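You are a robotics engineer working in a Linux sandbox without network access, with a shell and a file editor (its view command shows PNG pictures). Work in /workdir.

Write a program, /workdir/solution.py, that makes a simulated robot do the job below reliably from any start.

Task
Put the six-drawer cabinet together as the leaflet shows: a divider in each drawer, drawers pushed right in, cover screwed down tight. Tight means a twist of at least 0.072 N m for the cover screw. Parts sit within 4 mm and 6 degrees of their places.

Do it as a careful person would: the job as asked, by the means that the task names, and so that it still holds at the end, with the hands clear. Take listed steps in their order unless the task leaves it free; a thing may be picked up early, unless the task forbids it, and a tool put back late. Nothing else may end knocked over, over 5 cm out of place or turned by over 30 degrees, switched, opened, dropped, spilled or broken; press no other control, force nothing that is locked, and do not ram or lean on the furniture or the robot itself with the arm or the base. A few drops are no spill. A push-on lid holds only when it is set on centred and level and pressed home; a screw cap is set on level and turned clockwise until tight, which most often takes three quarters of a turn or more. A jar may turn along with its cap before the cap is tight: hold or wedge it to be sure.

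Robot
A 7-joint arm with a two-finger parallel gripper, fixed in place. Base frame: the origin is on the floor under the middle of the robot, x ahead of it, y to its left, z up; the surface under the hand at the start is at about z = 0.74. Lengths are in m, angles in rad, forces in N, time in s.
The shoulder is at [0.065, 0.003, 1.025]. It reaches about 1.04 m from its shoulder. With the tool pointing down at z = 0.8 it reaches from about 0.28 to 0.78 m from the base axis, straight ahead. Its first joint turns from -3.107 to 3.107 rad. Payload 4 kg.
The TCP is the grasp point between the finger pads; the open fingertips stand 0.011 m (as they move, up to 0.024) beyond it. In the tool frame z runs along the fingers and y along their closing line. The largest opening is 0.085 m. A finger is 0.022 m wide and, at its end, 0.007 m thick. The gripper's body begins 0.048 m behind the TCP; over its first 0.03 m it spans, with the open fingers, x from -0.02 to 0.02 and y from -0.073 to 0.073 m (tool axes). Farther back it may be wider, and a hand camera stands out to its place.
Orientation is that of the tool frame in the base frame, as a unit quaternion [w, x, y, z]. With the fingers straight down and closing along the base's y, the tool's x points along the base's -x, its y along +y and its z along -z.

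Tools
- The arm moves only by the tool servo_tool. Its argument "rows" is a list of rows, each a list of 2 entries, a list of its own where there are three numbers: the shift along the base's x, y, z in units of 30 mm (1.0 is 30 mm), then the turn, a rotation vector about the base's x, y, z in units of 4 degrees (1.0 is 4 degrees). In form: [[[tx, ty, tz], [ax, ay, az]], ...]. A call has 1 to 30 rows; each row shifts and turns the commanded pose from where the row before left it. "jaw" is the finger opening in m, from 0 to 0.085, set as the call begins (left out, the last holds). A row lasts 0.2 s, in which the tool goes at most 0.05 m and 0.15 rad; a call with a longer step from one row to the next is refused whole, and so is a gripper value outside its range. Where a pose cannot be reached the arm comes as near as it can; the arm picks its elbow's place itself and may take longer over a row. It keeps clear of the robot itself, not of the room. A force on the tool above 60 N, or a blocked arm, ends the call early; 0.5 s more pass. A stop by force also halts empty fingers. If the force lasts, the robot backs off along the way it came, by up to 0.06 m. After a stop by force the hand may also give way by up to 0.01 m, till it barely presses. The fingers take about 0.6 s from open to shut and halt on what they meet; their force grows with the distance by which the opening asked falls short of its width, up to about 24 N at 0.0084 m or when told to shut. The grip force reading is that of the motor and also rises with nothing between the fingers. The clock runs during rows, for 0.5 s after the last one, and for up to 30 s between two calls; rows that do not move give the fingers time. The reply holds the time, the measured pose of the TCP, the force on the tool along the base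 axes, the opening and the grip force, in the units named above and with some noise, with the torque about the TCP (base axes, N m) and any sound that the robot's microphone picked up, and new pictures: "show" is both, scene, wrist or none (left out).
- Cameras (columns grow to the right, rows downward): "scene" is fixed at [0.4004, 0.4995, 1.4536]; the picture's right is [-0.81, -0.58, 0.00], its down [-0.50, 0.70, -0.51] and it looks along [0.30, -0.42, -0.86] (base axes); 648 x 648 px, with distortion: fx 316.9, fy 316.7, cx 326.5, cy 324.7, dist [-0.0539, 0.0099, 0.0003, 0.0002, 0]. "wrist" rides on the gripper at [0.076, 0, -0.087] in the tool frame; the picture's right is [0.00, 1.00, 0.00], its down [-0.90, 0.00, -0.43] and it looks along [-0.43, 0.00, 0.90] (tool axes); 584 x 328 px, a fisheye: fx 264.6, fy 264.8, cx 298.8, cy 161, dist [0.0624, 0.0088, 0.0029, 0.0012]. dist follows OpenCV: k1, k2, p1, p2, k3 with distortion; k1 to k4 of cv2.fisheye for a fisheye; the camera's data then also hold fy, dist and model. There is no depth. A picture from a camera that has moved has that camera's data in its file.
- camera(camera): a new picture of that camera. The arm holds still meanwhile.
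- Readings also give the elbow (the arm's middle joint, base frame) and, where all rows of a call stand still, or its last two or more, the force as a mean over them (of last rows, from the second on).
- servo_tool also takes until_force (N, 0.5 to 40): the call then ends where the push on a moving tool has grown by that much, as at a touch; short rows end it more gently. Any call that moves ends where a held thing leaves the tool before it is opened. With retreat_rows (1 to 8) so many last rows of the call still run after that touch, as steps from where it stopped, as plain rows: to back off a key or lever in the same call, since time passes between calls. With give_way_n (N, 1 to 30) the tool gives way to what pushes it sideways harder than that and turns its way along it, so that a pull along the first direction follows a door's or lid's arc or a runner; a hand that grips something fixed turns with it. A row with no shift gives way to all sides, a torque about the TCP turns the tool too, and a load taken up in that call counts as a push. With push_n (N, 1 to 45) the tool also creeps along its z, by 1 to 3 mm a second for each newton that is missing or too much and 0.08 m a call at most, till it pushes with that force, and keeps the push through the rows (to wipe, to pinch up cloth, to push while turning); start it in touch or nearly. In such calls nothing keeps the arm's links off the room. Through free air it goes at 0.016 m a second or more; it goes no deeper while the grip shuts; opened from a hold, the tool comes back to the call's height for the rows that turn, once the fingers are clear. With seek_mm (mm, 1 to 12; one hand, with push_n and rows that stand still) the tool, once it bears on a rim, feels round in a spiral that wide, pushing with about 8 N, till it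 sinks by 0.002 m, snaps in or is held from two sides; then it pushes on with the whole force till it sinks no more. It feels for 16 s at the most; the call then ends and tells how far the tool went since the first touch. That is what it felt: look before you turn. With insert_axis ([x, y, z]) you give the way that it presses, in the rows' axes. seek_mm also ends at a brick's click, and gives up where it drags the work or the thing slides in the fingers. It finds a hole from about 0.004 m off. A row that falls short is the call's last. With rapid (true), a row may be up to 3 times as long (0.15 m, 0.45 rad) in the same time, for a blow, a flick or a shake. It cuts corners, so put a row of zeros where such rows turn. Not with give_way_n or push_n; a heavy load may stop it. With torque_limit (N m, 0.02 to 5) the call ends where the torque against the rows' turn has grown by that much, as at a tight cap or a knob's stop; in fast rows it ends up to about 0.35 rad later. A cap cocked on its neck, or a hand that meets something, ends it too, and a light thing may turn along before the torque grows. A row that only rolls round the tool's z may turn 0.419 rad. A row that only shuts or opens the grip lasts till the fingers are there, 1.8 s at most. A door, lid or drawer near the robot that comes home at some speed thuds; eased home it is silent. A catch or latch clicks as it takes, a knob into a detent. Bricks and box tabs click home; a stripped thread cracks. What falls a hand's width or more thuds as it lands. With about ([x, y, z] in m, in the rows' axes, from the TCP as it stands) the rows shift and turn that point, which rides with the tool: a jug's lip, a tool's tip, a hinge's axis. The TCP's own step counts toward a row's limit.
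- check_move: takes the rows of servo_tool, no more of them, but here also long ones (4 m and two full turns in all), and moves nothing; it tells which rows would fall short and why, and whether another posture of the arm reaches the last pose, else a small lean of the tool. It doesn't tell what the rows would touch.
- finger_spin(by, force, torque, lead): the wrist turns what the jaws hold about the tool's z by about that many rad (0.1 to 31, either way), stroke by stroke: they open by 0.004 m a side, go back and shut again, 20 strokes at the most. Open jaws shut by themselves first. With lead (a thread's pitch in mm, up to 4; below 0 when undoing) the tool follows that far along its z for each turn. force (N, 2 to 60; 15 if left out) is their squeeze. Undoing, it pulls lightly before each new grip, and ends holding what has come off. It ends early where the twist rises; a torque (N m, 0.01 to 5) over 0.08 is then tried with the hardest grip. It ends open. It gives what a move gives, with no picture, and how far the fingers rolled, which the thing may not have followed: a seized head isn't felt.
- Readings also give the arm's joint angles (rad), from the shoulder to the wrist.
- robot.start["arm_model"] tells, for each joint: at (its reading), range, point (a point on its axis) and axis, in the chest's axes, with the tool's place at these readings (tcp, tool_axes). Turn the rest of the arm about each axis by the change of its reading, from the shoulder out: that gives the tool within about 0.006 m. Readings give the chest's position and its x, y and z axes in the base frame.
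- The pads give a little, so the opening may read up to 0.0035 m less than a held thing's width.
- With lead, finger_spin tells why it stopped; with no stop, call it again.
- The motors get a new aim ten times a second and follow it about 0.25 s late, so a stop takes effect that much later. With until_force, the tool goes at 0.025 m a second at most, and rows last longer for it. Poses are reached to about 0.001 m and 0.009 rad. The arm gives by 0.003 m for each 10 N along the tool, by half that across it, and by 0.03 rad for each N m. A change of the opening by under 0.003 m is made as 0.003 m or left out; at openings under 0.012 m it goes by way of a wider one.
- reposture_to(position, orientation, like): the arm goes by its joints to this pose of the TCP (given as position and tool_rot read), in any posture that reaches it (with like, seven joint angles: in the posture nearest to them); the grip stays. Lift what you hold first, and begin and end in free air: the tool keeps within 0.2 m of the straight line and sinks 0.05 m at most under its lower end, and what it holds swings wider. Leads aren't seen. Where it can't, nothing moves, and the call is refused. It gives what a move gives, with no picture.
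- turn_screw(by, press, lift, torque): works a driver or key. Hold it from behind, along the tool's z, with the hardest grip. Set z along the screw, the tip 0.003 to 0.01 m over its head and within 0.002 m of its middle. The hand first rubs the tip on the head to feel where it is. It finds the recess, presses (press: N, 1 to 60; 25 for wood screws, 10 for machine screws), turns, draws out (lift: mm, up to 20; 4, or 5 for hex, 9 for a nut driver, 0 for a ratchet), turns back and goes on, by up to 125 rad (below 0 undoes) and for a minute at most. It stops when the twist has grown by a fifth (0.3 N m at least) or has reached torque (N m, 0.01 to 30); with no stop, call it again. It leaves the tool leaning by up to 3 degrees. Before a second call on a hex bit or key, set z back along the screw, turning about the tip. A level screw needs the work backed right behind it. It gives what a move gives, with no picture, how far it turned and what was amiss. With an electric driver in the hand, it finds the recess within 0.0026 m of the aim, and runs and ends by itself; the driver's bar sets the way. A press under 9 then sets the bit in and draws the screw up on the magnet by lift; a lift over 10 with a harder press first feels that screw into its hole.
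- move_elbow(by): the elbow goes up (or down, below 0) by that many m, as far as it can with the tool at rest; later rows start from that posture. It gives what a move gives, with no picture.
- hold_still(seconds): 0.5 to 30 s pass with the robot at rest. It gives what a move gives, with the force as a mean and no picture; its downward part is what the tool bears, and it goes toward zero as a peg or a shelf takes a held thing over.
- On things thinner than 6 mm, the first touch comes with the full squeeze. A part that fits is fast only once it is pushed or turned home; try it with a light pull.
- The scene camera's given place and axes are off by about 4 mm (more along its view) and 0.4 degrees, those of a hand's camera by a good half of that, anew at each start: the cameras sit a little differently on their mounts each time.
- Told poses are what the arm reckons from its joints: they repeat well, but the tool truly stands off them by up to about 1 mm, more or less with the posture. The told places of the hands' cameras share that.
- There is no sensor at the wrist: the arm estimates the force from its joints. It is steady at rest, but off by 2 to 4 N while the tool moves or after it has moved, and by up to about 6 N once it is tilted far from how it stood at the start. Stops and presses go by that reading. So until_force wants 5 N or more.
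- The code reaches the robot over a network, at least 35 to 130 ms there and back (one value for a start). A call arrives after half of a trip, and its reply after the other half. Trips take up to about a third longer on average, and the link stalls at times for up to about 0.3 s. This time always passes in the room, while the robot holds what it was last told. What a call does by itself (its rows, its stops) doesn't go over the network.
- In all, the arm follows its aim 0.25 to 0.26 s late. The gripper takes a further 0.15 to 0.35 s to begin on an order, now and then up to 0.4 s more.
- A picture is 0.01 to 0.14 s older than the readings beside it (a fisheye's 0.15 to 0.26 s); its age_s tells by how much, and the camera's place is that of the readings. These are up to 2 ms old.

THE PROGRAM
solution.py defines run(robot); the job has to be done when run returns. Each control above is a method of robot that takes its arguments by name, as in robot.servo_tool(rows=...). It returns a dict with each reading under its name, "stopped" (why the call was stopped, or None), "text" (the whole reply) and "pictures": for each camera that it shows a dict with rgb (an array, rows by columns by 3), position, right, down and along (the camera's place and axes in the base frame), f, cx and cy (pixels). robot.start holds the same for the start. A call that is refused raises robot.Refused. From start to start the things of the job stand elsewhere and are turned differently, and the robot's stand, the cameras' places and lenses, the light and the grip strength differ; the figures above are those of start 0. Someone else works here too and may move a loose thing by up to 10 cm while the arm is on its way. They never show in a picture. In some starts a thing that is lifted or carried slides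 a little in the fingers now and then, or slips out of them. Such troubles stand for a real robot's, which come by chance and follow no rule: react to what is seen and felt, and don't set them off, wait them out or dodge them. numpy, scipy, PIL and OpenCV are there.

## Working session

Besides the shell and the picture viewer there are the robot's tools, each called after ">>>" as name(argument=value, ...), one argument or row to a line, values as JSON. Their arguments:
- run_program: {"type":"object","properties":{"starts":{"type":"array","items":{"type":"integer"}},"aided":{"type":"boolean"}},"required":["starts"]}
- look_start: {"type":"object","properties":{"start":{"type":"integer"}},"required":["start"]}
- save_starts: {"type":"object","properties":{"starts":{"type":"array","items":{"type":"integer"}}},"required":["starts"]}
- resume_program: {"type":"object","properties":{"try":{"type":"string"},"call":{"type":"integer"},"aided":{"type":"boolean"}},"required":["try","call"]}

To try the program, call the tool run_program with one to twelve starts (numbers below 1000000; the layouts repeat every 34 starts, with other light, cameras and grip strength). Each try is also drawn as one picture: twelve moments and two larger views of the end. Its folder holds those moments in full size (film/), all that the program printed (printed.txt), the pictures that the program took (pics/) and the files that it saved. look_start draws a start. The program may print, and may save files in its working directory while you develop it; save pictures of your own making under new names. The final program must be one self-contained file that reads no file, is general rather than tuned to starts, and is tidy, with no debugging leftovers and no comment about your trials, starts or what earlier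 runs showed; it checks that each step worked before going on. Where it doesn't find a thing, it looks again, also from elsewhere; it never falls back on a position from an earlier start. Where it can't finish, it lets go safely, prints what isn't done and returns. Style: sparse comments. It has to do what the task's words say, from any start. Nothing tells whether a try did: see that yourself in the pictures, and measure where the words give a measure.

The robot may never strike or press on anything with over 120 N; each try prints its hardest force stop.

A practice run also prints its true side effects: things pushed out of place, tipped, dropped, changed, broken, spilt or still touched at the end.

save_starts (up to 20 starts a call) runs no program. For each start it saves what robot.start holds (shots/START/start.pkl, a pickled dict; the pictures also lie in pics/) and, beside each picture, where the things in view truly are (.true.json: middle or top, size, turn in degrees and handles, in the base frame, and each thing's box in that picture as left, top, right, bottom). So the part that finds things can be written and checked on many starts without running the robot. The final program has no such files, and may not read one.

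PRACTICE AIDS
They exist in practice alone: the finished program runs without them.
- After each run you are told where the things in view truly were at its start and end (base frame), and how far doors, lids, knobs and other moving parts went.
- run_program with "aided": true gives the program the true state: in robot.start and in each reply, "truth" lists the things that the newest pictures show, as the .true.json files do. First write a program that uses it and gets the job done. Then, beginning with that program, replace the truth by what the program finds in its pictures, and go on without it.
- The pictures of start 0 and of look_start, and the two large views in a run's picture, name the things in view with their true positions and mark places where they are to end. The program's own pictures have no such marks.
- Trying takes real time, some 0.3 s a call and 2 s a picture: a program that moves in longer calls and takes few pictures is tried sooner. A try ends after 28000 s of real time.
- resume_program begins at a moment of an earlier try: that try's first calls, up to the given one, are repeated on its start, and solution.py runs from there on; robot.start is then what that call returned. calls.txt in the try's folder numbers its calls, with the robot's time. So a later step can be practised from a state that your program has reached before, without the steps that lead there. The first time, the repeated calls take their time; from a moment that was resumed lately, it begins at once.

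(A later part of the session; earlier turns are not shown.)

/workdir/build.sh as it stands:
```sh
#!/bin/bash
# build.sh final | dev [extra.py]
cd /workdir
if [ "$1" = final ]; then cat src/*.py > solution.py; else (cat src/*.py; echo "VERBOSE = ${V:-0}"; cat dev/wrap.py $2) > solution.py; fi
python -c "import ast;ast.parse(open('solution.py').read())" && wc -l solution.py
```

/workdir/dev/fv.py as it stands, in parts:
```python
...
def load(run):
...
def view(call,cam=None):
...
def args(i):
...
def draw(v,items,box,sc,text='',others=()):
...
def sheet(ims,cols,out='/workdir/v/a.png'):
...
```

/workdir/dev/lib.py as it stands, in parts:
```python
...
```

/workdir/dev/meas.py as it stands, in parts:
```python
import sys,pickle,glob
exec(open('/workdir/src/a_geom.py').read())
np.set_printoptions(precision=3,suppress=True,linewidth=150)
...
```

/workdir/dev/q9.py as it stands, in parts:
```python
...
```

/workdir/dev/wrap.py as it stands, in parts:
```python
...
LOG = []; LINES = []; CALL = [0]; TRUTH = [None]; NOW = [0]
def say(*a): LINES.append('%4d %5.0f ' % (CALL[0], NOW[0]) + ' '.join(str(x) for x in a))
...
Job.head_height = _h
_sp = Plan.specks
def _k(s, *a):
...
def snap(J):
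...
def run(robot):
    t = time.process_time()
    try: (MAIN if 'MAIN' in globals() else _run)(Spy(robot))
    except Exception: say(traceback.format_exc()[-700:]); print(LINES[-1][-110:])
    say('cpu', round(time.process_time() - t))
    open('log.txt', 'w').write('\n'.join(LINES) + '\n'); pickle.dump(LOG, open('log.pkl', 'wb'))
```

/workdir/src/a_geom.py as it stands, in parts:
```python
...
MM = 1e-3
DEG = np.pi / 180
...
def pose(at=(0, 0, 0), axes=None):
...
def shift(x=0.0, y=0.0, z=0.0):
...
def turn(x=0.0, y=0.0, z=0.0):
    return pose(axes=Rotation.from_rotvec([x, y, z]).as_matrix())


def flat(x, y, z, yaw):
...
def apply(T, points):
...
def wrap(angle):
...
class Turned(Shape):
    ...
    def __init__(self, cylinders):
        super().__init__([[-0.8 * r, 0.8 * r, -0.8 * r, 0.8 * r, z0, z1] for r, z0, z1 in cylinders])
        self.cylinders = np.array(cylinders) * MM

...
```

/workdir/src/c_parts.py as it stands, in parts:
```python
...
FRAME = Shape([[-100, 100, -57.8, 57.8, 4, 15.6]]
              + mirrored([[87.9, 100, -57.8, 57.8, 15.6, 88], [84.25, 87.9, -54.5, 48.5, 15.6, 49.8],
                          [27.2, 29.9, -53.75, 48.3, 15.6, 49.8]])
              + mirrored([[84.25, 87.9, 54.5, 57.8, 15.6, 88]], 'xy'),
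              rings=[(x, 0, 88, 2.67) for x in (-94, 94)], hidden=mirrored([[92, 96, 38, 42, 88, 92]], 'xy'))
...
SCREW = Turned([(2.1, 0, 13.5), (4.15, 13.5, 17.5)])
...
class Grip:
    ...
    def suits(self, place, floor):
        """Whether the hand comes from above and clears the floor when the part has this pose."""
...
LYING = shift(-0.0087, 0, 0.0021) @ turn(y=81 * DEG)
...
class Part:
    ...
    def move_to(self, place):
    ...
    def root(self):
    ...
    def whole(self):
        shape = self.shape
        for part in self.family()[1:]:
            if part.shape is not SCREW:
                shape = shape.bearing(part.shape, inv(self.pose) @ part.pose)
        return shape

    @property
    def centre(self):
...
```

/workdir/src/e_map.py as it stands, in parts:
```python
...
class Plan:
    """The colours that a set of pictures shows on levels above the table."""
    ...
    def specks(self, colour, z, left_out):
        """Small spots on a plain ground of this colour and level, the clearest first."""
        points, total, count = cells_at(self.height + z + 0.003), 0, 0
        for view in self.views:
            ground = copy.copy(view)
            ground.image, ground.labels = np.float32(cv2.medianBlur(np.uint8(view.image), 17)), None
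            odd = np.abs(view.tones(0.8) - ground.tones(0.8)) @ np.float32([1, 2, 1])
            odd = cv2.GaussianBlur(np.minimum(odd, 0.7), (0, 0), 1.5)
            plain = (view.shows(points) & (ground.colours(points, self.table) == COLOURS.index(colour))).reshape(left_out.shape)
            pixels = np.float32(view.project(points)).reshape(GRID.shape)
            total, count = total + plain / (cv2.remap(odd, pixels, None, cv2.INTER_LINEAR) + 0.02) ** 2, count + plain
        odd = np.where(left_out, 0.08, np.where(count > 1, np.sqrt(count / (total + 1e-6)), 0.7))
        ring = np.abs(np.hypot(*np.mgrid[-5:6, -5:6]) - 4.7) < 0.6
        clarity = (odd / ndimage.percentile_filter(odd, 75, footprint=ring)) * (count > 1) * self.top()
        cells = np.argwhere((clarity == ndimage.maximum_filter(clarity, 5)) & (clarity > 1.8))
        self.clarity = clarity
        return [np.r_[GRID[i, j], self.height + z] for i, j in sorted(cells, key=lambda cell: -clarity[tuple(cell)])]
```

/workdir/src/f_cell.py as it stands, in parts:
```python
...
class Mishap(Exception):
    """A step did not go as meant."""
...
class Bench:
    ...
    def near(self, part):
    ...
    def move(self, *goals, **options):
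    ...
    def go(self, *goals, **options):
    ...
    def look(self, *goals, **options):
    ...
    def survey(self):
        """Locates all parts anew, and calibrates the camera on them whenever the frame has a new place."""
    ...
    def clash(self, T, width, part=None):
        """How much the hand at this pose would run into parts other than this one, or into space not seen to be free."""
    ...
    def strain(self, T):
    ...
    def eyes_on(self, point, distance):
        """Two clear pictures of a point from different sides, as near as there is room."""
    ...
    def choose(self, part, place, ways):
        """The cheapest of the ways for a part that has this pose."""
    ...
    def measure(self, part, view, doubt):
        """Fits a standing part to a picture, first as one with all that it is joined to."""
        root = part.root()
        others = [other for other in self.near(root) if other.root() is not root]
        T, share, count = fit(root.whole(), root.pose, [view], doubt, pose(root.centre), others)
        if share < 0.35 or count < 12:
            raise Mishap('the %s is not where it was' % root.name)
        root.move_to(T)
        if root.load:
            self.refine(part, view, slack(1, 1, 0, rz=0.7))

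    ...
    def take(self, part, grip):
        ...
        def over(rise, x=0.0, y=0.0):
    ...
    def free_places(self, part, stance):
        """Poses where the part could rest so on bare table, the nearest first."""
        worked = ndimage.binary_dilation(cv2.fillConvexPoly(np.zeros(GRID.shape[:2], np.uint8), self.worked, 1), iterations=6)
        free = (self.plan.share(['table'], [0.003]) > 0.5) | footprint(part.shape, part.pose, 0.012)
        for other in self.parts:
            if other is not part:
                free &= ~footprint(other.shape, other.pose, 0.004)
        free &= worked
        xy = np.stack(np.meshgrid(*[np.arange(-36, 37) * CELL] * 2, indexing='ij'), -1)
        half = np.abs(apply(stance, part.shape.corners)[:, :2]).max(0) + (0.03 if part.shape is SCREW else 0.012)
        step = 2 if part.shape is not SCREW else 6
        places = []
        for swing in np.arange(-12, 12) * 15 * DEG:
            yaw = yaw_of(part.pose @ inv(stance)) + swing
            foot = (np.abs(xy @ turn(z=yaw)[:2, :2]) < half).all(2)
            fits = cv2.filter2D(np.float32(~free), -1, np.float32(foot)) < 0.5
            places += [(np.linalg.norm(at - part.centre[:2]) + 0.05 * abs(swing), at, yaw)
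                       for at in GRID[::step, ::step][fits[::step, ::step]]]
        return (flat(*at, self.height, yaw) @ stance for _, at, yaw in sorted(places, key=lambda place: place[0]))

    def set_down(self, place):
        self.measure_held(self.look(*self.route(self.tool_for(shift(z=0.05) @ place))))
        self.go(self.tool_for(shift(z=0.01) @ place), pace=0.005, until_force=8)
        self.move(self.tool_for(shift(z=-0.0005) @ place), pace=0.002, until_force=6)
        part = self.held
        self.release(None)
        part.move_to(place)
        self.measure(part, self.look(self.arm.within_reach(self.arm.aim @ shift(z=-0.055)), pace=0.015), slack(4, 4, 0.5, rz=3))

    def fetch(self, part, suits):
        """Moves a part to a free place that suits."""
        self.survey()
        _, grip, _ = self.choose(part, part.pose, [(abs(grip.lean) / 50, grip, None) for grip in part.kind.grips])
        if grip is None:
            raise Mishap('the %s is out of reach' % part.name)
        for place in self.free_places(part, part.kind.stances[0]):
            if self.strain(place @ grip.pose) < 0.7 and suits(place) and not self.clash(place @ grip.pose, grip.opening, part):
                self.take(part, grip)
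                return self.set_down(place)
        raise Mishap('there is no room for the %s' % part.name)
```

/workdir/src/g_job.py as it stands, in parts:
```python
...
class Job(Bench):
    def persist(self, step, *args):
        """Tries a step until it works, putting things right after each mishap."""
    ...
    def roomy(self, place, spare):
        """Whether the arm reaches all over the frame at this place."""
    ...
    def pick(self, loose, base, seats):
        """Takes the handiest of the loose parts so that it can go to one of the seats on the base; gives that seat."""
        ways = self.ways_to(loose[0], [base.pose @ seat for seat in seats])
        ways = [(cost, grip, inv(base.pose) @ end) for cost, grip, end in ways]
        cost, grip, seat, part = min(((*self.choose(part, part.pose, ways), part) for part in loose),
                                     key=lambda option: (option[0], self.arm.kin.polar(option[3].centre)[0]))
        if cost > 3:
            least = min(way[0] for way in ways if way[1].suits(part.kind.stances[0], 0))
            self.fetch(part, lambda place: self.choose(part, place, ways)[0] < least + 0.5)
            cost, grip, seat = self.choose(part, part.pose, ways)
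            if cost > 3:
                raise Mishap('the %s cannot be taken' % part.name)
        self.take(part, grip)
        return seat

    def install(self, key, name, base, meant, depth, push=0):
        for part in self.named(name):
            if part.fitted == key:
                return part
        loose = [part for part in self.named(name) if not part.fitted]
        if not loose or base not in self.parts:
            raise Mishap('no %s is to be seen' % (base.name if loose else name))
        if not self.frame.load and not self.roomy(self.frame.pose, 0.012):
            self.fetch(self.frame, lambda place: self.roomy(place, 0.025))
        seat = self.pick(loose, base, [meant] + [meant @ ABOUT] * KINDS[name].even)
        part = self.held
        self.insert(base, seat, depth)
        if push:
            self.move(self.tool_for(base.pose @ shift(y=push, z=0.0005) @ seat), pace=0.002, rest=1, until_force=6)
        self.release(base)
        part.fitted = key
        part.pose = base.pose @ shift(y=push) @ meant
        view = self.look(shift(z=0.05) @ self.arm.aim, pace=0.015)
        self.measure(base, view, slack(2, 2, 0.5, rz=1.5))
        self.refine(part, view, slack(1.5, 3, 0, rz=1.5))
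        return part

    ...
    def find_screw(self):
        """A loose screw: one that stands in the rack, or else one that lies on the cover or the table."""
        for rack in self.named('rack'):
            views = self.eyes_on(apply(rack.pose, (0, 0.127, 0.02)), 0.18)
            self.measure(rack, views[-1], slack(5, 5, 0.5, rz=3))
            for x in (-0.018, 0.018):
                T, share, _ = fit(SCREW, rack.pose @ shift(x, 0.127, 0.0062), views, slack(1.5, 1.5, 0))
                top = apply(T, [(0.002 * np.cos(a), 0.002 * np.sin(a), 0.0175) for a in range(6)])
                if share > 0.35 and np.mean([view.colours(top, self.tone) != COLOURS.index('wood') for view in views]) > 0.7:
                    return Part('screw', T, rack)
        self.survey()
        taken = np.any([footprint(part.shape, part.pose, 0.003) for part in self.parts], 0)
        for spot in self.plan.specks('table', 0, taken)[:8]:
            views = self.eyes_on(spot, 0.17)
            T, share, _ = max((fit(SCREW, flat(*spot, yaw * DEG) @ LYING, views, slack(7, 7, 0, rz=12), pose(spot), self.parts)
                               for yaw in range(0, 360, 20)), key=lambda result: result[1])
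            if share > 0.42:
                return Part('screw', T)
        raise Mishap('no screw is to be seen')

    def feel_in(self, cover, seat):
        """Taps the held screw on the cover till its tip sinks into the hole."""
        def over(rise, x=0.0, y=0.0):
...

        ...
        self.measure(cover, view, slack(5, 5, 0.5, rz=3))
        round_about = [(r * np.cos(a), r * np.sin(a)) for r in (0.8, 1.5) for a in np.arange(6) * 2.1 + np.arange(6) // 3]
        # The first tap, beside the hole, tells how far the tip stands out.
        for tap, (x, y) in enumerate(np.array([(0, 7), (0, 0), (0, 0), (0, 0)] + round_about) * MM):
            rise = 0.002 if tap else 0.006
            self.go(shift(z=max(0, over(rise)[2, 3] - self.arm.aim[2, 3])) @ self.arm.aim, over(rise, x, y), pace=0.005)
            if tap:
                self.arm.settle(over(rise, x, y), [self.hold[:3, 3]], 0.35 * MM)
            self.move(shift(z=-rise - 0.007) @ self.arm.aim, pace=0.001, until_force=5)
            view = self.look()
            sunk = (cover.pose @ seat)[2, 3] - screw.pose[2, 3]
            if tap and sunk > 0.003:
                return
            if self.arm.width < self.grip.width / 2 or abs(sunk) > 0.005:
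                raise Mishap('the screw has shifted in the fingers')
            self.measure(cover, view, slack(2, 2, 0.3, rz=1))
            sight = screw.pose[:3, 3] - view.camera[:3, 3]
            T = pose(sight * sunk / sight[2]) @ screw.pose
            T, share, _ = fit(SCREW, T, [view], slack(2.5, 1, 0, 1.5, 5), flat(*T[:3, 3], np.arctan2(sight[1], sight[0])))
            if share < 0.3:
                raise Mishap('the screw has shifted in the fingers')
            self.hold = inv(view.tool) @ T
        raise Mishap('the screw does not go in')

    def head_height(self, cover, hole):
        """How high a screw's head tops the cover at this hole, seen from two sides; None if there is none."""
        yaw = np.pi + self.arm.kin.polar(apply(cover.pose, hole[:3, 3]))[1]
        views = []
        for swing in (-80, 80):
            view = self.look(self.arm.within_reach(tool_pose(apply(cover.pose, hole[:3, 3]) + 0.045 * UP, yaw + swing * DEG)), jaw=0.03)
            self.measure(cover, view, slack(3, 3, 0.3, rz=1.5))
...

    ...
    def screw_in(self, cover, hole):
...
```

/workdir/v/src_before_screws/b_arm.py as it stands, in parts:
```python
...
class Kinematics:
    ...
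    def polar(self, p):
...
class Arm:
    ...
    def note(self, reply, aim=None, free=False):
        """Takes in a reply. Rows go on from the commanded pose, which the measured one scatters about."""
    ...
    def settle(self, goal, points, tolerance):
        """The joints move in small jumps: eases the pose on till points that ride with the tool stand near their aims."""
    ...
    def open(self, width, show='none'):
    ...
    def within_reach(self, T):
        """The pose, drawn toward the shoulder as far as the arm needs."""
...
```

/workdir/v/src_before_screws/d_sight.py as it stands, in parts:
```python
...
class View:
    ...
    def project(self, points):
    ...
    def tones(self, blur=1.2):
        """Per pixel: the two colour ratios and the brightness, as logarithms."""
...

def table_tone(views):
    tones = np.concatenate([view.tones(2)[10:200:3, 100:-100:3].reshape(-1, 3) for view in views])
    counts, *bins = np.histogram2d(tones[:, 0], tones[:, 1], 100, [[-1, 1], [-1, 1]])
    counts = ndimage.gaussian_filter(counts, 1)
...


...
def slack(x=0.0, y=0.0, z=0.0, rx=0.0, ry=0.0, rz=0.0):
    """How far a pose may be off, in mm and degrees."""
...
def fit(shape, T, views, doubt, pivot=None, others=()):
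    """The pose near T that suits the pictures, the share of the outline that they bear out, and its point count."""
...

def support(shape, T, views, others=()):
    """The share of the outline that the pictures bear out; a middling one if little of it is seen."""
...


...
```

```bash
cd /workdir; for r in runs/022*; do echo == $r; awk '/find_screw/{p=1} p' $r/log.txt | grep -vE ' mv |fit .*(whole|COVER|RACK)|as much as was asked' | awk '!/fit.*SCREW/ || ++n%1==0' | cut -c1-150 | head -60; tail -12 $r/log.txt | cut -c1-200; done
```

```text
== runs/022_start0
  40   105 find_screw
  44   126    fit 125 SCREW (0.0 0.2 -0.0 | -0.0 0.0 0.0) 0.24/51
  44   126    fit 126 SCREW (1.1 0.5 -0.0 | -0.0 0.0 0.0) 0.50/65
  44   126 take screw lean0 w8
  45   132    fit 132 SCREW (-1.2 0.2 -0.0 | -0.0 -0.0 -0.0) 0.75/17
  54   141    settle 1.03 -> 0.38 in 6
  56   143    HELD 159 SCREW (0.9 0.2 0.4 | -0.0 0.1 0.0) 0.55/15
  57   145 feel_in cover 
  58   148    HELD 165 SCREW (-0.9 -0.2 -0.3 | 0.0 -0.3 0.0) 0.90/19
  61   154    fit 177 SCREW (-0.0 -0.2 -0.0 | 0.1 -0.6 -0.0) 0.79/21
  72   164    settle 0.60 -> 0.17 in 10
  74   168 release cover
  78   180    fit 219 HEAD (-0.4 1.3 2.7 | 0.0 -0.0 0.0) 0.34/40
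  78   180 head None
  78   180   MISHAP in screw_in no screw stands in the hole
  78   180 Traceback (most recent call last):
  File "solution.py", line 1480, in run
    try: (MAIN if 'MAIN' in globals() else _run)(Spy(robot))
         ~~~~~~~~~~~~~~~~~~~~~~~~~~~~~~~~~~~~~~~^^^^^^^^^^^^
  File "solution.py", line 1489, in MAIN
    LOG.append(('snap', CALL[0], snap(J))); J.screw_in(cover, hole)
                                            ~~~~~~~~~~^^^^^^^^^^^^^
  File "solution.py", line 1448, in g
    try: r = f(s, *a, **k)
             ~^^^^^^^^^^^^
  File "solution.py", line 1338, in screw_in
    raise Mishap('no screw stands in the hole')
<run_path>.Mishap: no screw stands in the hole

  78   180 cpu 19
         ~~~~~~~~~~~~~~~~~~~~~~~~~~~~~~~~~~~~~~~^^^^^^^^^^^^
  File "solution.py", line 1489, in MAIN
    LOG.append(('snap', CALL[0], snap(J))); J.screw_in(cover, hole)
                                            ~~~~~~~~~~^^^^^^^^^^^^^
  File "solution.py", line 1448, in g
    try: r = f(s, *a, **k)
             ~^^^^^^^^^^^^
  File "solution.py", line 1338, in screw_in
    raise Mishap('no screw stands in the hole')
<run_path>.Mishap: no screw stands in the hole

  78   180 cpu 19
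== runs/022_start1
  36    97 find_screw
  39   110    fit 115 SCREW (-0.1 0.2 -0.0 | 0.0 0.0 0.0) 0.40/69
  39   110    fit 116 SCREW (0.1 0.1 0.0 | -0.0 0.0 0.0) 0.37/65
  39   110 scan
  51   139 found frame 0.71(570,-48,87) blue  0.69(577,296,-96) blue  0.70(425,226,-84) blue  0.69(422,415,-57) yello 0.80(574,218,-90) yello 0.74(408
  51   139 specks [(9.9, 0.664, 0.098), (6.2, 0.676, 0.026), (6.1, 0.644, -0.478), (5.9, 0.612, 0.138), (5.1, 0.508, -0.358), (4.7, 0.656, 0.458), (4.
  55   164    fit 161 SCREW (-3.1 -1.2 -0.0 | 0.0 0.0 -5.3) 0.58/53
  55   164    fit 162 SCREW (-1.3 -6.0 -0.0 | 0.0 -0.0 1.2) 0.43/57
  55   164    fit 163 SCREW (-5.4 -3.7 0.0 | 0.0 -0.0 2.2) 0.39/56
  55   164    fit 164 SCREW (-4.9 -4.9 -0.0 | 0.0 -0.0 0.7) 0.43/58
  55   164    fit 165 SCREW (0.8 -0.0 -0.0 | 0.0 -0.0 2.7) 0.64/58
  55   164    fit 166 SCREW (-0.9 -0.0 -0.0 | 0.0 -0.0 3.0) 0.59/27
  55   164    fit 167 SCREW (5.4 -6.7 -0.0 | 0.0 0.0 -2.0) 0.38/48
  55   164    fit 168 SCREW (1.4 5.0 0.0 | -0.0 0.0 -7.8) 0.49/58
  55   164    fit 169 SCREW (4.4 -2.3 -0.0 | -0.0 -0.0 1.0) 0.44/59
  55   164    fit 170 SCREW (6.2 -1.5 0.0 | -0.0 0.0 1.4) 0.58/34
  55   164    fit 171 SCREW (6.7 2.1 0.0 | 0.0 -0.0 0.1) 0.32/55
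  55   164    fit 172 SCREW (5.2 -0.4 -0.0 | 0.0 -0.0 2.3) 0.51/61
  55   164    fit 173 SCREW (-0.9 2.4 0.0 | -0.0 0.0 8.4) 0.61/55
  55   164    fit 174 SCREW (0.7 2.4 -0.0 | -0.0 0.0 5.9) 0.63/56
  55   164    fit 175 SCREW (0.9 2.7 -0.0 | 0.0 0.0 -3.4) 0.71/28
  55   164    fit 176 SCREW (0.4 2.3 0.0 | 0.0 -0.0 -9.8) 0.63/55
  55   164    fit 177 SCREW (-2.2 0.9 -0.0 | -0.0 -0.0 -6.5) 0.57/55
  55   164    fit 178 SCREW (-2.2 1.6 -0.0 | -0.0 0.0 5.8) 0.50/57
  55   164 fetch screw 
  55   164 scan
  66   191 found frame 0.66(570,-48,87) blue  0.67(577,295,-96) blue  0.74(425,226,-84) blue  0.70(421,415,-57) yello 0.74(574,218,-90) yello 0.77(408
  66   191   MISHAP in fetch there is no room for the screw
  66   191   MISHAP in screw_in there is no room for the screw
  66   191 ion.py", line 1329, in screw_in
    self.feel_in(cover, self.pick([screw], cover, [hole @ turn(z=yaw * DEG) for yaw in range(0, 360, 20)]))
                        ~~~~~~~~~^^^^^^^^^^^^^^^^^^^^^^^^^^^^^^^^^^^^^^^^^^^^^^^^^^^^^^^^^^^^^^^^^^^^^^^^^
  File "solution.py", line 1210, in pick
    self.fetch(part, lambda place: self.choose(part, place, ways)[0] < least + 0.5)
    ~~~~~~~~~~^^^^^^^^^^^^^^^^^^^^^^^^^^^^^^^^^^^^^^^^^^^^^^^^^^^^^^^^^^^^^^^^^^^^^
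  File "solution.py", line 1448, in g
    try: r = f(s, *a, **k)
             ~^^^^^^^^^^^^
  File "solution.py", line 1171, in fetch
    raise Mishap('there is no room for the %s' % part.name)
<run_path>.Mishap: there is no room for the screw

  66   191 cpu 33
                        ~~~~~~~~~^^^^^^^^^^^^^^^^^^^^^^^^^^^^^^^^^^^^^^^^^^^^^^^^^^^^^^^^^^^^^^^^^^^^^^^^^
  File "solution.py", line 1210, in pick
    self.fetch(part, lambda place: self.choose(part, place, ways)[0] < least + 0.5)
    ~~~~~~~~~~^^^^^^^^^^^^^^^^^^^^^^^^^^^^^^^^^^^^^^^^^^^^^^^^^^^^^^^^^^^^^^^^^^^^^
  File "solution.py", line 1448, in g
    try: r = f(s, *a, **k)
             ~^^^^^^^^^^^^
  File "solution.py", line 1171, in fetch
    raise Mishap('there is no room for the %s' % part.name)
<run_path>.Mishap: there is no room for the screw

  66   191 cpu 33
```

```bash
cd /workdir && cat > dev/q10.py <<'E'
exec(open('/workdir/dev/fv.py').read())
ims=[]
def add(i,P=None):
    sh,T,V,doubt,piv,oth,r=args(i)
    for v in V:
        u=v.project(apply(T,sh.centre)).round().astype(int); box=(u[0]-26,u[1]-26,u[0]+26,u[1]+26)
        ims.append(draw(v,[(sh,r[0])],box,5,str(i)))
load('022_start0'); add(219); add(125); add(126)
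load('022_start1'); add(165); add(175); add(115)
sheet(ims,4)
E
python dev/q10.py
```

```text
(no output)
```

View /workdir/v/a.png

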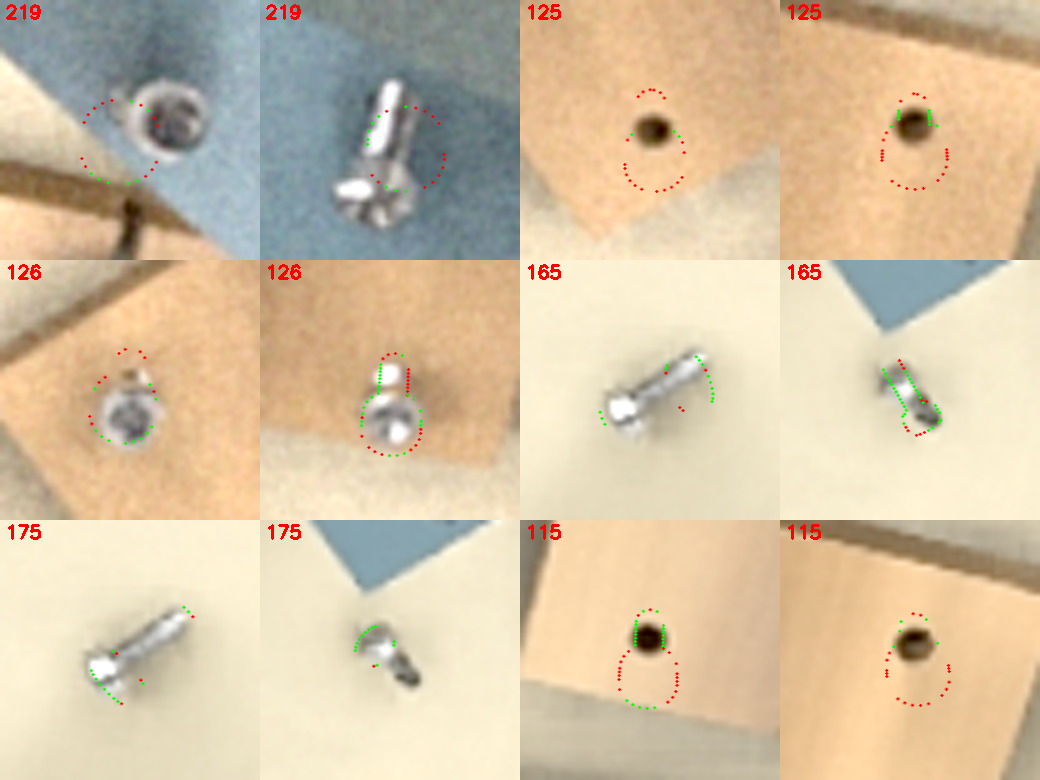

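```bash
cd /workdir && awk '/feel_in/{p=1} p' runs/022_start0/log.txt | cut -c1-150 | head -32; python dev/fv.py 022_start0 4 4 260,150,340,240 c58 c61 c74 c77
```

```text
  57   145 feel_in cover 
  58   148    mv err (-0.4 -0.1 -0.2 | -0.1 -0.1 0.3) z161.0 F [0.4, 0.1, 0.5] w9.0 q-0.4 -0.3
  58   148    HELD 165 SCREW (-0.9 -0.2 -0.3 | 0.0 -0.3 0.0) 0.90/19
  58   148    fit 166 whole18 (-0.2 -0.3 -0.1 | 0.0 0.0 0.1) 0.58/644
  58   148    fit 167 COVER (-0.3 0.1 0.0 | -0.0 -0.0 0.0) 0.75/315
  59   151    mv err (-0.3 -0.0 -0.5 | -0.1 0.2 0.2) z136.4 F [-0.2, -0.1, 0.6] w9.0 q-0.4 -0.3
  60   153   ! servo_tool stopped in row 11: the force on the tool changed by as much as was asked; the commanded pose now lies on the r stopped in ro
  60   153    mv err (-0.2 -0.4 7.5 | -0.1 0.2 0.1) z131.3 F [0.2, -0.9, 0.7] w9.0 q-0.4 -0.3
  61   154    fit 175 whole18 (0.3 -0.0 0.1 | 0.0 -0.0 0.0) 0.60/551
  61   154    fit 176 COVER (0.0 -0.1 0.0 | -0.0 0.0 -0.1) 0.68/249
  61   154    fit 177 SCREW (-0.0 -0.2 -0.0 | 0.1 -0.6 -0.0) 0.79/21
  62   156    mv err (-0.3 -0.4 0.4 | -0.2 -0.1 -0.4) z134.0 F [0.7, 0.2, -0.2] w9.0 q-0.4 -0.3
  72   164    settle 0.60 -> 0.17 in 10
  73   167   ! servo_tool stopped in row 10: the force on the tool changed by as much as was asked; the commanded pose now lies on the r stopped in ro
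  73   167    mv err (0.1 0.2 2.7 | 0.3 0.2 0.2) z127.5 F [0.3, 0.9, 1.4] w9.0 q-0.4 -0.3
  74   168 release cover
  76   170    mv err (-0.1 -0.2 0.8 | 0.0 -0.1 -0.0) z148.3 F [0.5, -0.2, 0.1] w20.8 q-0.4 -0.3
  77   174    mv err (-0.9 -0.2 -0.1 | -0.1 -0.1 -0.4) z138.0 F [0.6, 0.3, 0.5] w29.4 q-0.0 -1.4
  77   174    fit 212 whole18 (-0.0 0.2 0.1 | 0.0 0.0 -0.0) 0.88/186
  77   174    fit 213 COVER (-0.0 -0.0 0.0 | -0.0 0.0 0.0) 0.90/177
  78   180    mv err (-0.4 -0.4 -0.3 | -0.0 -0.2 -0.3) z137.9 F [0.8, 1.0, 0.9] w29.4 q-0.7 1.0
  78   180    fit 217 whole18 (-0.1 -0.2 -0.1 | -0.0 0.0 -0.2) 0.57/241
  78   180    fit 218 COVER (-0.1 0.1 -0.0 | -0.0 -0.0 0.1) 0.50/138
  78   180    fit 219 HEAD (-0.4 1.3 2.7 | 0.0 -0.0 0.0) 0.34/40
  78   180 head None
  78   180   MISHAP in screw_in no screw stands in the hole
  78   180 Traceback (most recent call last):
  File "solution.py", line 1480, in run
    try: (MAIN if 'MAIN' in globals() else _run)(Spy(robot))
         ~~~~~~~~~~~~~~~~~~~~~~~~~~~~~~~~~~~~~~~^^^^^^^^^^^^
  File "solution.py", line 1489, in MAIN
    LOG.append(('snap', CALL[0], snap(J))); J.screw_in(cover, hole)
```

View /workdir/v/a.png

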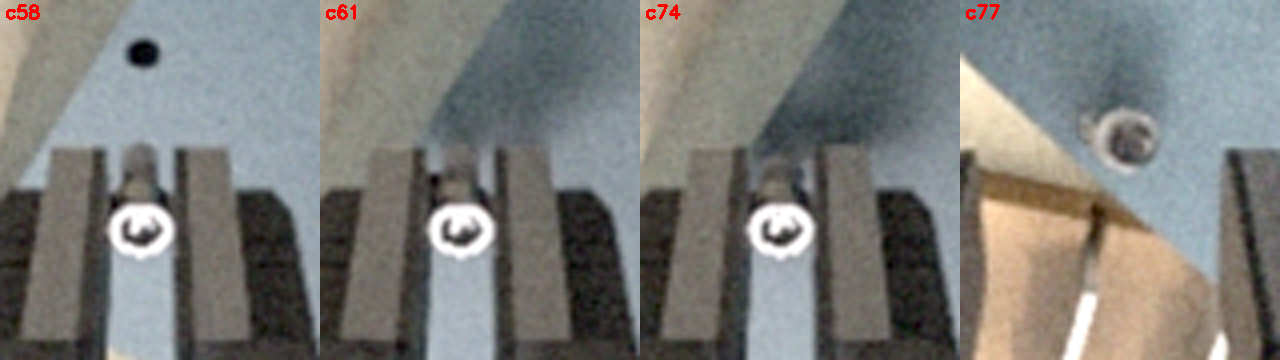

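```bash
cd /workdir && cat > dev/m7.py <<'E'
def MAIN(robot):
    A=Arm(robot); T0=A.tool.copy(); out=[]
    def tell(n): out.append('%s->%s'%(n,((A.tool[:3,3]-T0[:3,3])*1e3).round(1).tolist()))
    A.note(robot.servo_tool(rows=[[[0,0,0],[0,0,0]]]*5,push_n=5)); tell('push')
    for x,y in ((0,0),(.7,0),(-.7,0),(0,.7),(0,-.7),(1.4,0),(-1.4,0),(0,1.4),(0,-1.4),(.7,.7),(-.7,-.7),(-.7,.7),(.7,-.7),(0,0)):
        A.move(shift(z=T0[2,3]+.0065-A.aim[2,3])@A.aim,pace=.004)
        g=shift(x*MM,y*MM,.006)@T0; A.move(g); A.settle(g,np.array([[0,0,.036]]),.25*MM)
        A.move(shift(z=-.0125)@A.aim,pace=.001,until_force=5); tell((x,y))
    say(' '.join(out))
E
./build.sh dev "dev/m7.py"
```

```text
1492 solution.py
```

>>> resume_program(
  try="022_start0",
  call=74,
)

```text
start 0: the program ran to its end; ended at 306 s after 135 calls; force stops 0; side effects: six screw is still touched; picture: runs/023_start0/film.png
truly, at the start (base frame, m): cabinet frame middle [0.574, 0.001, 0.786], turned -119.0 degrees; cabinet back panel middle [0.552, -0.225, 0.78], turned -92.0 degrees; cabinet shelf middle [0.641, -0.222, 0.758], turned -89.0 degrees; blue plastic drawer middle [0.432, 0.274, 0.756], turned -82.0 degrees; white divider middle [0.461, 0.172, 0.758], turned -86.0 degrees; blue plastic drawer middle [0.498, 0.492, 0.756], turned 124.0 degrees; white divider middle [0.494, 0.175, 0.758], turned -86.0 degrees; blue plastic drawer middle [0.632, 0.348, 0.756], turned -98.0 degrees; white divider middle [0.528, 0.177, 0.758], turned -86.0 degrees; yellow plastic drawer middle [0.456, 0.377, 0.756], turned -81.0 degrees; white divider middle [0.562, 0.179, 0.758], turned -86.0 degrees; yellow plastic drawer middle [0.602, 0.269, 0.756], turned -88.0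 degrees; white divider middle [0.596, 0.182, 0.758], turned -86.0 degrees; yellow plastic drawer middle [0.668, 0.521, 0.756], turned 130.0 degrees; white divider middle [0.63, 0.184, 0.758], turned -86.0 degrees; cabinet cover middle [0.439, -0.235, 0.762], turned -90.0 degrees
truly, at the end (base frame, m): cabinet frame middle [0.573, 0.001, 0.786], turned -118.0 degrees; cabinet back panel middle [0.552, -0.225, 0.78], turned -92.0 degrees; cabinet shelf middle [0.641, -0.222, 0.758], turned -89.0 degrees; blue plastic drawer middle [0.432, 0.274, 0.756], turned -82.0 degrees; white divider middle [0.461, 0.172, 0.758], turned -86.0 degrees; blue plastic drawer middle [0.498, 0.492, 0.756], turned 124.0 degrees; white divider middle [0.494, 0.175, 0.758], turned -86.0 degrees; blue plastic drawer middle [0.632, 0.348, 0.756], turned -98.0 degrees; white divider middle [0.528, 0.177, 0.758], turned -86.0 degrees; yellow plastic drawer middle [0.456, 0.377, 0.756], turned -81.0 degrees; white divider middle [0.562, 0.179, 0.758], turned -86.0 degrees; yellow plastic drawer middle [0.602, 0.269, 0.756], turned -88.0 degrees; white divider middle [0.596, 0.182, 0.758], turned -86.0 degrees; yellow plastic drawer middle [0.668, 0.521, 0.756], turned 130.0 degrees; white divider middle [0.63, 0.184, 0.758], turned -86.0 degrees; cabinet cover middle [0.574, 0.001, 0.848], turned 62.0 degrees
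```

```bash
cd /workdir && grep -- 'push->' runs/023_start0/log.txt; python - <<'E'
exec(open('/workdir/dev/fv.py').read())
load('022_start0'); C=LOG[176][8][0]; S=LOG[177][8][0]; v=view(61); v2=view(74)
S2=v2.tool@inv(v.tool)@S
for x in (-.094,.094): print((S2[:3,3]-apply(C,[x,0,.007]))*1e3)
E
```

```text
 135   306 push->[0.0, 0.0, 0.0] (0, 0)->[0.2, 0.2, 0.1] (0.7, 0)->[0.5, 0.0, 3.9] (-0.7, 0)->[-1.3, 0.2, -4.9] (0, 0.7)->[-0.3, 0.8, 0.1] (0, -0.7)->[0.0, -0.4, 0.6] (1.4, 0)->[1.8, -0.1, 4.5] (-1.4, 0)->[-0.7, 0.2, -4.7] (0, 1.4)->[-0.1, 1.5, 4.4] (0, -1.4)->[0.1, -1.2, 4.5] (0.7, 0.7)->[0.9, 0.5, 4.4] (-0.7, -0.7)->[-0.7, -0.5, 0.6] (-0.7, 0.7)->[-0.5, 0.8, -4.3] (0.7, -0.7)->[0.2, -0.5, 4.7] (0, 0)->[0.1, 0.0, 4.4]
[ 0.81   0.315 -4.154]
[ 90.825 165.364  -4.154]
```

```bash
cd /workdir
python - <<'E'
p='src/a_geom.py'; s=open(p).read()
s=s.replace("[-0.8 * r, 0.8 * r, -0.8 * r, 0.8 * r, z0, z1]","[-0.7 * r, 0.7 * r, -0.7 * r, 0.7 * r, z0, z1]")
open(p,'w').write(s)
p='src/d_sight.py'; s=open(p).read()
s=s.replace('''

def table_tone''','''
    def ground(self, size):
        """The picture without what is smaller than so many pixels, and how much each pixel stands out from that."""
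        plain = copy.copy(self)
        plain.image, plain.labels = np.float32(cv2.medianBlur(np.uint8(self.image), size)), None
        return plain, np.abs(self.tones(0.8) - plain.tones(0.8)) @ np.float32([1, 2, 0.5])


def table_tone''')
s=s.replace('''def support(''','''def lying_screw(views, spot):
    """The pose of a screw that lies near a spot on a plain level, and how well its silhouette matches."""
    xy = np.stack(np.mgrid[-56:57, -56:57], -1) * 0.5 * MM
    points = spot + np.dstack([xy, np.full(xy.shape[:2], 0.0033)])
    odd = np.mean([cv2.remap(np.minimum(view.ground(41)[1], 0.45), np.float32(view.project(points)), None, cv2.INTER_LINEAR)
                   for view in views], 0)
    best = -1, None
    for yaw in np.arange(0, 360, 5) * DEG:
        along, across = np.abs((xy[28:-28, 28:-28] @ turn(z=yaw)[:2, :2] - [[[[0, 0]]], [[[0.0067, 0]]]]) / MM).transpose(3, 0, 1, 2)
        out = np.minimum(np.maximum(along[0] - 8.7, across[0] - 2.1), np.maximum(along[1] - 2.4, across[1] - 4.15))
        score = cv2.matchTemplate(odd, np.float32(np.clip(0.5 - out, 0, 1)), cv2.TM_CCOEFF_NORMED, mask=np.float32(out < 4))
        cell = np.unravel_index(np.nan_to_num(score, posinf=0).argmax(), score.shape)
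        best = max(best, (score[cell], flat(*spot + np.r_[xy[28:, 28:][cell], 0], yaw) @ LYING), key=lambda found: found[0])
    return best[::-1]


def support(''')
open(p,'w').write(s)
p='src/e_map.py'; s=open(p).read()
s=s.replace("""            ground = copy.copy(view)
            ground.image, ground.labels = np.float32(cv2.medianBlur(np.uint8(view.image), 17)), None
            odd = np.abs(view.tones(0.8) - ground.tones(0.8)) @ np.float32([1, 2, 1])
""","""            ground, odd = view.ground(17)
""")
open(p,'w').write(s)
E
cat > dev/q10.py <<'E'
exec(open('/workdir/dev/fv.py').read())
ims=[]
def add(V,spot):
    t=time.time(); T,s=lying_screw(V,np.array(spot)); T2,sh,c=fit(SCREW,T,V,slack(1,1,0,rz=3),pose(spot)); print(round(s,2),apply(T,SCREW.centre),round(np.arctan2(T[1,2],T[0,2])/DEG),apply(T2,SCREW.centre),round(np.arctan2(T2[1,2],T2[0,2])/DEG),round(sh,2),round(time.time()-t,1))
    for v in V:
        u=v.project(apply(T,SCREW.centre)).round().astype(int); box=(u[0]-26,u[1]-26,u[0]+26,u[1]+26)
        ims.append(draw(v,[(SCREW,T)],box,5))
load('013_start0'); V=[view(e[1],e[2]) for e in LOG if e[0]=='cam']
add(V[:2],(.756,.198,.7405)); add(V[2:4],(.756,.198,.7405)); add(V[:2],(.70,.215,.7405)); add(V[:2],(.756,.15,.7405))
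load('022_start1'); V=args(165)[2]; add(V,(.664,.098,.7403)); add(V,(.676,.026,.7403))
sheet(ims,4)
E
python dev/q10.py; python dev/q9.py
```

```text
0.84 [0.753 0.198 0.744] -55 [0.753 0.198 0.744] -54 0.59 0.3
0.83 [0.754 0.197 0.744] -55 [0.754 0.198 0.744] -55 0.52 0.3
0.67 [0.697 0.227 0.744] 0 [0.697 0.226 0.744] 0 0.07 0.3
0.61 [0.761 0.136 0.744] -135 [0.761 0.136 0.744] -135 0.13 0.3
0.89 [0.664 0.1   0.744] -85 [0.665 0.1   0.744] -86 0.74 0.3
0.69 [0.665 0.024 0.744] 150 [0.665 0.024 0.744] 150 0.48 0.3
013_start0 2.6 [(5.6, 0.54, -0.154), (5.5, 0.756, 0.198, '*'), (4.6, 0.756, -0.35), (3.8, 0.704, 0.582), (3.6, 0.608, 0.514), (3.3, 0.336, -0.438), (3.1, 0.696, 0.334), (3.0, 0.6, 0.386), (2.9, 0.728, 0.554)]
011_start1 2.1 [(8.0, 0.648, -0.474), (4.4, 0.664, 0.094, '*'), (4.2, 0.516, -0.354), (4.1, 0.672, 0.022, '*'), (4.1, 0.484, -0.218), (3.7, 0.516, -0.214), (3.4, 0.636, 0.418), (3.3, 0.532, 0.266), (3.1, 0.632, -0.134)]
010_start2 2.0 [(8.0, 0.576, -0.402), (6.3, 0.524, -0.178), (6.3, 0.704, 0.198, '*'), (4.3, 0.572, -0.078), (3.7, 0.556, -0.178), (3.3, 0.764, 0.262), (3.2, 0.548, 0.386), (3.0, 0.772, 0.294), (2.8, 0.676, 0.534)]Traceback (most recent call last):
  File "/workdir/dev/q10.py", line 11, in <module>
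    sheet(ims,4)
    ~~~~~^^^^^^^
  File "<string>", line 30, in sheet
    return _nx.concatenate(arrs, 1, dtype=dtype, casting=casting)
           ~~~~~~~~~~~~~~~^^^^^^^^^^^^^^^^^^^^^^^^^^^^^^^^^^^^^^^
ValueError: all the input array dimensions except for the concatenation axis must match exactly, but along dimension 0, the array at index 0 has size 260 and the array at index 1 has size 240
```

```bash
cd /workdir && python - <<'E'
p='src/a_geom.py'; s=open(p).read()
s=s.replace("return pose(axes=Rotation.from_rotvec([x, y, z]).as_matrix())","return pose(axes=cv2.Rodrigues(np.array([x, y, z], float))[0])")
open(p,'w').write(s)
p='src/f_cell.py'; s=open(p).read()
a=s.index("    def fetch(")
s=s[:a]+'''    def fetch(self, part, effort):
        """Moves a part to the free place from where going on takes the least effort."""
        starts = [self.choose(part, part.pose, [(abs(grip.lean) / 200, grip, None)]) for grip in part.kind.grips]
        starts = sorted((start for start in starts if start[0] < 3), key=lambda start: start[0])[:2]
        best = 9, None, None
        for far, place in self.free_places(part, part.kind.stances[0]):
            for cost, grip, _ in starts:
                cost += 3 * far
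                if cost + 0.3 < best[0] and self.strain(place @ grip.pose) < 0.8:
                    cost += self.strain(place @ grip.pose) + effort(place)
                    if cost < best[0]:
                        cost += self.clash(place @ grip.pose, grip.opening, part)
                        best = min(best, (cost, grip, place), key=lambda option: option[0])
        if best[1] is None:
            raise Mishap('the %s cannot be brought within reach' % part.name)
        self.take(part, best[1])
        self.set_down(best[2])
'''
s=s.replace("return (flat(*at, self.height, yaw) @ stance for _, at, yaw in sorted(places, key=lambda place: place[0]))",
            "return ((far, flat(*at, self.height, yaw) @ stance) for far, at, yaw in sorted(places, key=lambda place: place[0]))")
s=s.replace('"""Poses where the part could rest so on bare table, the nearest first."""','"""Poses where the part could rest so on bare table, each after its distance, the nearest first."""')
s=s.replace("step = 2 if part.shape is not SCREW else 6","step = 2 if part.shape is FRAME else 5")
s=s.replace("""        self.measure(part, self.look(self.arm.within_reach(self.arm.aim @ shift(z=-0.055)), pace=0.015), slack(4, 4, 0.5, rz=3))
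""","""        view = self.look(self.arm.within_reach(self.arm.aim @ shift(z=-0.055)), pace=0.015, jaw=self.grip.opening)
        self.measure(part, view, slack(4, 4, 0.5, rz=3))
""")
s=s.replace("""        others = [other for other in self.near(root) if other.root() is not root]
""","""        others = [other for other in self.near(root) if other.root() is not root]
        if root.shape is SCREW and doubt[0] > 2 * MM:
            root.move_to(lying_screw([view], np.r_[root.centre[:2], self.height])[0])
            doubt = slack(1, 1, 0, rz=3)
""")
open(p,'w').write(s)
p='src/g_job.py'; s=open(p).read()
s=s.replace("""            least = min(way[0] for way in ways if way[1].suits(part.kind.stances[0], 0))
            self.fetch(part, lambda place: self.choose(part, place, ways)[0] < least + 0.5)
""","""            if part.shape is not SCREW:
                self.survey()
            least = min(way[0] for way in ways if way[1].suits(part.kind.stances[0], 0))
            self.fetch(part, lambda place: 3 * (self.choose(part, place, ways)[0] - least))
""")
s=s.replace("self.fetch(self.frame, lambda place: self.roomy(place, 0.025))","self.fetch(self.frame, lambda place: 0 if self.roomy(place, 0.025) else np.inf)")
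s=s.replace("""            views = self.eyes_on(spot, 0.17)
            T, share, _ = max((fit(SCREW, flat(*spot, yaw * DEG) @ LYING, views, slack(7, 7, 0, rz=12), pose(spot), self.parts)
                               for yaw in range(0, 360, 20)), key=lambda result: result[1])
            if share > 0.42:
                return Part('screw', T)
""","""            views = self.eyes_on(spot, 0.17)
            T, match = lying_screw(views, spot)
            if match > 0.7 and fit(SCREW, T, views, slack(1, 1, 0, rz=3), pose(spot), self.parts)[1] > 0.35:
                return Part('screw', T)
""")
a=s.index("        round_about = "); b=s.index("    def head_height")
s=s[:a]+'''        # The first tap, beside the hole, tells how far the tip stands out.
        offsets = [(0, 7), (0, 0), (0, 0)] + [0.4 * np.sqrt(i) * np.array([np.cos(2.4 * i), np.sin(2.4 * i)]) for i in range(16)]
        rise = 0.006
        for tap, (x, y) in enumerate(np.array(offsets) * MM):
            aim = over(rise, x, y) if rise > 0 else over(rise, x / 2, y / 2)
            self.go(shift(z=max(0, aim[2, 3] - self.arm.aim[2, 3])) @ self.arm.aim, aim, pace=0.005)
            if tap:
                self.arm.settle(aim, [self.hold[:3, 3]], 0.3 * MM)
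            self.move(shift(z=-rise - 0.0085) @ self.arm.aim, pace=0.001, until_force=5)
            sunk = (cover.pose @ seat)[2, 3] - screw.pose[2, 3]
            if self.arm.width < self.grip.width / 2 or not tap and abs(sunk) > 0.005:
                raise Mishap('the screw has shifted in the fingers')
            if sunk > 0.0053:
                return
            # Part way down, the tip stands on the frame beside the thread.
            rise = -0.0025 if tap and sunk > 0.0028 else 0.0016
            if rise > 0:
                view = self.look()
                self.measure(cover, view, slack(2, 2, 0.3, rz=1))
                sight = screw.pose[:3, 3] - view.camera[:3, 3]
                T = pose(sight * sunk / sight[2]) @ screw.pose
                T, share, _ = fit(SCREW, T, [view], slack(2.5, 1, 0, 1.5, 5), flat(*T[:3, 3], np.arctan2(sight[1], sight[0])))
                if share < 0.3:
                    raise Mishap('the screw has shifted in the fingers')
                self.hold = inv(view.tool) @ T
        raise Mishap('the screw does not go in')

'''+s[b:]
open(p,'w').write(s)
p='dev/wrap.py'; s=open(p).read()
s=s.replace("_sp = Plan.specks","""_ls = lying_screw
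def lying_screw(*a):
    r = _ls(*a); say('   lying', apply(r[0], SCREW.centre)[:2].round(4).tolist(), round(np.arctan2(r[0][1, 2], r[0][0, 2]) / DEG), round(float(r[1]), 2)); return r
_sp = Plan.specks""")
s=s.replace("say(traceback.format_exc()[-700:]); print(LINES[-1][-110:])","say('END', ' '.join(traceback.format_exc().split())[-500:]); print(LINES[-1][-70:])")
open(p,'w').write(s)
E
cat > dev/m8.py <<'E'
def MAIN(robot):
    J=Job(robot); J.survey()
    cover=J.persist(J.install,'cover','cover',J.frame,shift(z=0.086),0.004)
    holes = [shift(x, 0, 0.007) for x in (-0.094, 0.094)]
    for hole in sorted(holes, key=lambda hole: -J.arm.kin.polar((cover.pose @ hole)[:3, 3])[0]):
        LOG.append(('snap', CALL[0], snap(J))); J.screw_in(cover, hole)
E
V=1 ./build.sh dev dev/m8.py
```

```text
1527 solution.py
```

>>> run_program(
  starts=[0,1],
  aided=true,
)

```text
start 0: the program ran to its end; ended at 294 s after 106 calls; force stops 0; side effects: none; picture: runs/024_start0/film.png
truly, at the start (base frame, m): cabinet frame middle [0.574, 0.001, 0.786], turned -119.0 degrees; cabinet back panel middle [0.552, -0.225, 0.78], turned -92.0 degrees; cabinet shelf middle [0.641, -0.222, 0.758], turned -89.0 degrees; blue plastic drawer middle [0.432, 0.274, 0.756], turned -82.0 degrees; white divider middle [0.461, 0.172, 0.758], turned -86.0 degrees; blue plastic drawer middle [0.498, 0.492, 0.756], turned 124.0 degrees; white divider middle [0.494, 0.175, 0.758], turned -86.0 degrees; blue plastic drawer middle [0.632, 0.348, 0.756], turned -98.0 degrees; white divider middle [0.528, 0.177, 0.758], turned -86.0 degrees; yellow plastic drawer middle [0.456, 0.377, 0.756], turned -81.0 degrees; white divider middle [0.562, 0.179, 0.758], turned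 -86.0 degrees; yellow plastic drawer middle [0.602, 0.269, 0.756], turned -88.0 degrees; white divider middle [0.596, 0.182, 0.758], turned -86.0 degrees; yellow plastic drawer middle [0.668, 0.521, 0.756], turned 130.0 degrees; white divider middle [0.63, 0.184, 0.758], turned -86.0 degrees; cabinet cover middle [0.439, -0.235, 0.762], turned -90.0 degrees
truly, at the end (base frame, m): cabinet frame middle [0.574, 0.002, 0.786], turned -119.0 degrees; cabinet back panel middle [0.552, -0.225, 0.78], turned -92.0 degrees; cabinet shelf middle [0.641, -0.222, 0.758], turned -89.0 degrees; blue plastic drawer middle [0.432, 0.274, 0.756], turned -82.0 degrees; white divider middle [0.461, 0.172, 0.758], turned -86.0 degrees; blue plastic drawer middle [0.498, 0.492, 0.756], turned 124.0 degrees; white divider middle [0.494, 0.175, 0.758], turned -86.0 degrees; blue plastic drawer middle [0.632, 0.348, 0.756], turned -98.0 degrees; white divider middle [0.528, 0.177, 0.758], turned -86.0 degrees; yellow plastic drawer middle [0.456, 0.377, 0.756], turned -81.0 degrees; white divider middle [0.562, 0.179, 0.758], turned -86.0 degrees; yellow plastic drawer middle [0.602, 0.269, 0.756], turned -88.0 degrees; white divider middle [0.596, 0.182, 0.758], turned -86.0 degrees; yellow plastic drawer middle [0.668, 0.521, 0.756], turned 130.0 degrees; white divider middle [0.63, 0.184, 0.758], turned -86.0 degrees; cabinet cover middle [0.575, 0.002, 0.848], turned 61.0 degrees
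elf.arm.stopped) <run_path>.Mishap: the arm was stopped: it fell short

start 1: the program ran to its end; ended at 347 s after 99 calls; force stops 0; side effects: none; picture: runs/024_start1/film.png
truly, at the start (base frame, m): cabinet frame middle [0.571, -0.048, 0.786], turned 87.0 degrees; cabinet back panel middle [0.5, -0.283, 0.78], turned -92.0 degrees; cabinet shelf middle [0.632, -0.304, 0.758], turned -58.0 degrees; blue plastic drawer middle [0.42, 0.225, 0.756], turned -84.0 degrees; white divider middle [0.378, 0.138, 0.758], turned -92.0 degrees; blue plastic drawer middle [0.418, 0.411, 0.756], turned -57.0 degrees; white divider middle [0.412, 0.137, 0.758], turned -92.0 degrees; blue plastic drawer middle [0.572, 0.297, 0.756], turned -96.0 degrees; white divider middle [0.446, 0.136, 0.758], turned -92.0 degrees; yellow plastic drawer middle [0.403, 0.301, 0.756], turned -92.0 degrees; white divider middle [0.48, 0.135, 0.758], turned -92.0 degrees; yellow plastic drawer middle [0.569, 0.218, 0.756], turned -90.0 degrees; white divider middle [0.514, 0.134, 0.758], turned -92.0 degrees; yellow plastic drawer middle [0.597, 0.446, 0.756], turned 100.0 degrees; white divider middle [0.548, 0.133, 0.758], turned -92.0 degrees; cabinet cover middle [0.377, -0.164, 0.762], turned -107.0 degrees
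truly, at the end (base frame, m): cabinet frame middle [0.571, -0.048, 0.786], turned 87.0 degrees; cabinet back panel middle [0.5, -0.283, 0.78], turned -92.0 degrees; cabinet shelf middle [0.632, -0.304, 0.758], turned -58.0 degrees; blue plastic drawer middle [0.42, 0.225, 0.756], turned -84.0 degrees; white divider middle [0.378, 0.138, 0.758], turned -92.0 degrees; blue plastic drawer middle [0.418, 0.411, 0.756], turned -57.0 degrees; white divider middle [0.412, 0.137, 0.758], turned -92.0 degrees; blue plastic drawer middle [0.572, 0.297, 0.756], turned -96.0 degrees; white divider middle [0.446, 0.136, 0.758], turned -92.0 degrees; yellow plastic drawer middle [0.403, 0.301, 0.756], turned -92.0 degrees; white divider middle [0.48, 0.135, 0.758], turned -92.0 degrees; yellow plastic drawer middle [0.569, 0.218, 0.756], turned -90.0 degrees; white divider middle [0.514, 0.134, 0.758], turned -92.0 degrees; yellow plastic drawer middle [0.597, 0.446, 0.756], turned 100.0 degrees; white divider middle [0.548, 0.133, 0.758], turned -92.0 degrees; cabinet cover middle [0.571, -0.048, 0.848], turned 87.0 degrees
elf.arm.stopped) <run_path>.Mishap: the arm was stopped: it fell short
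```

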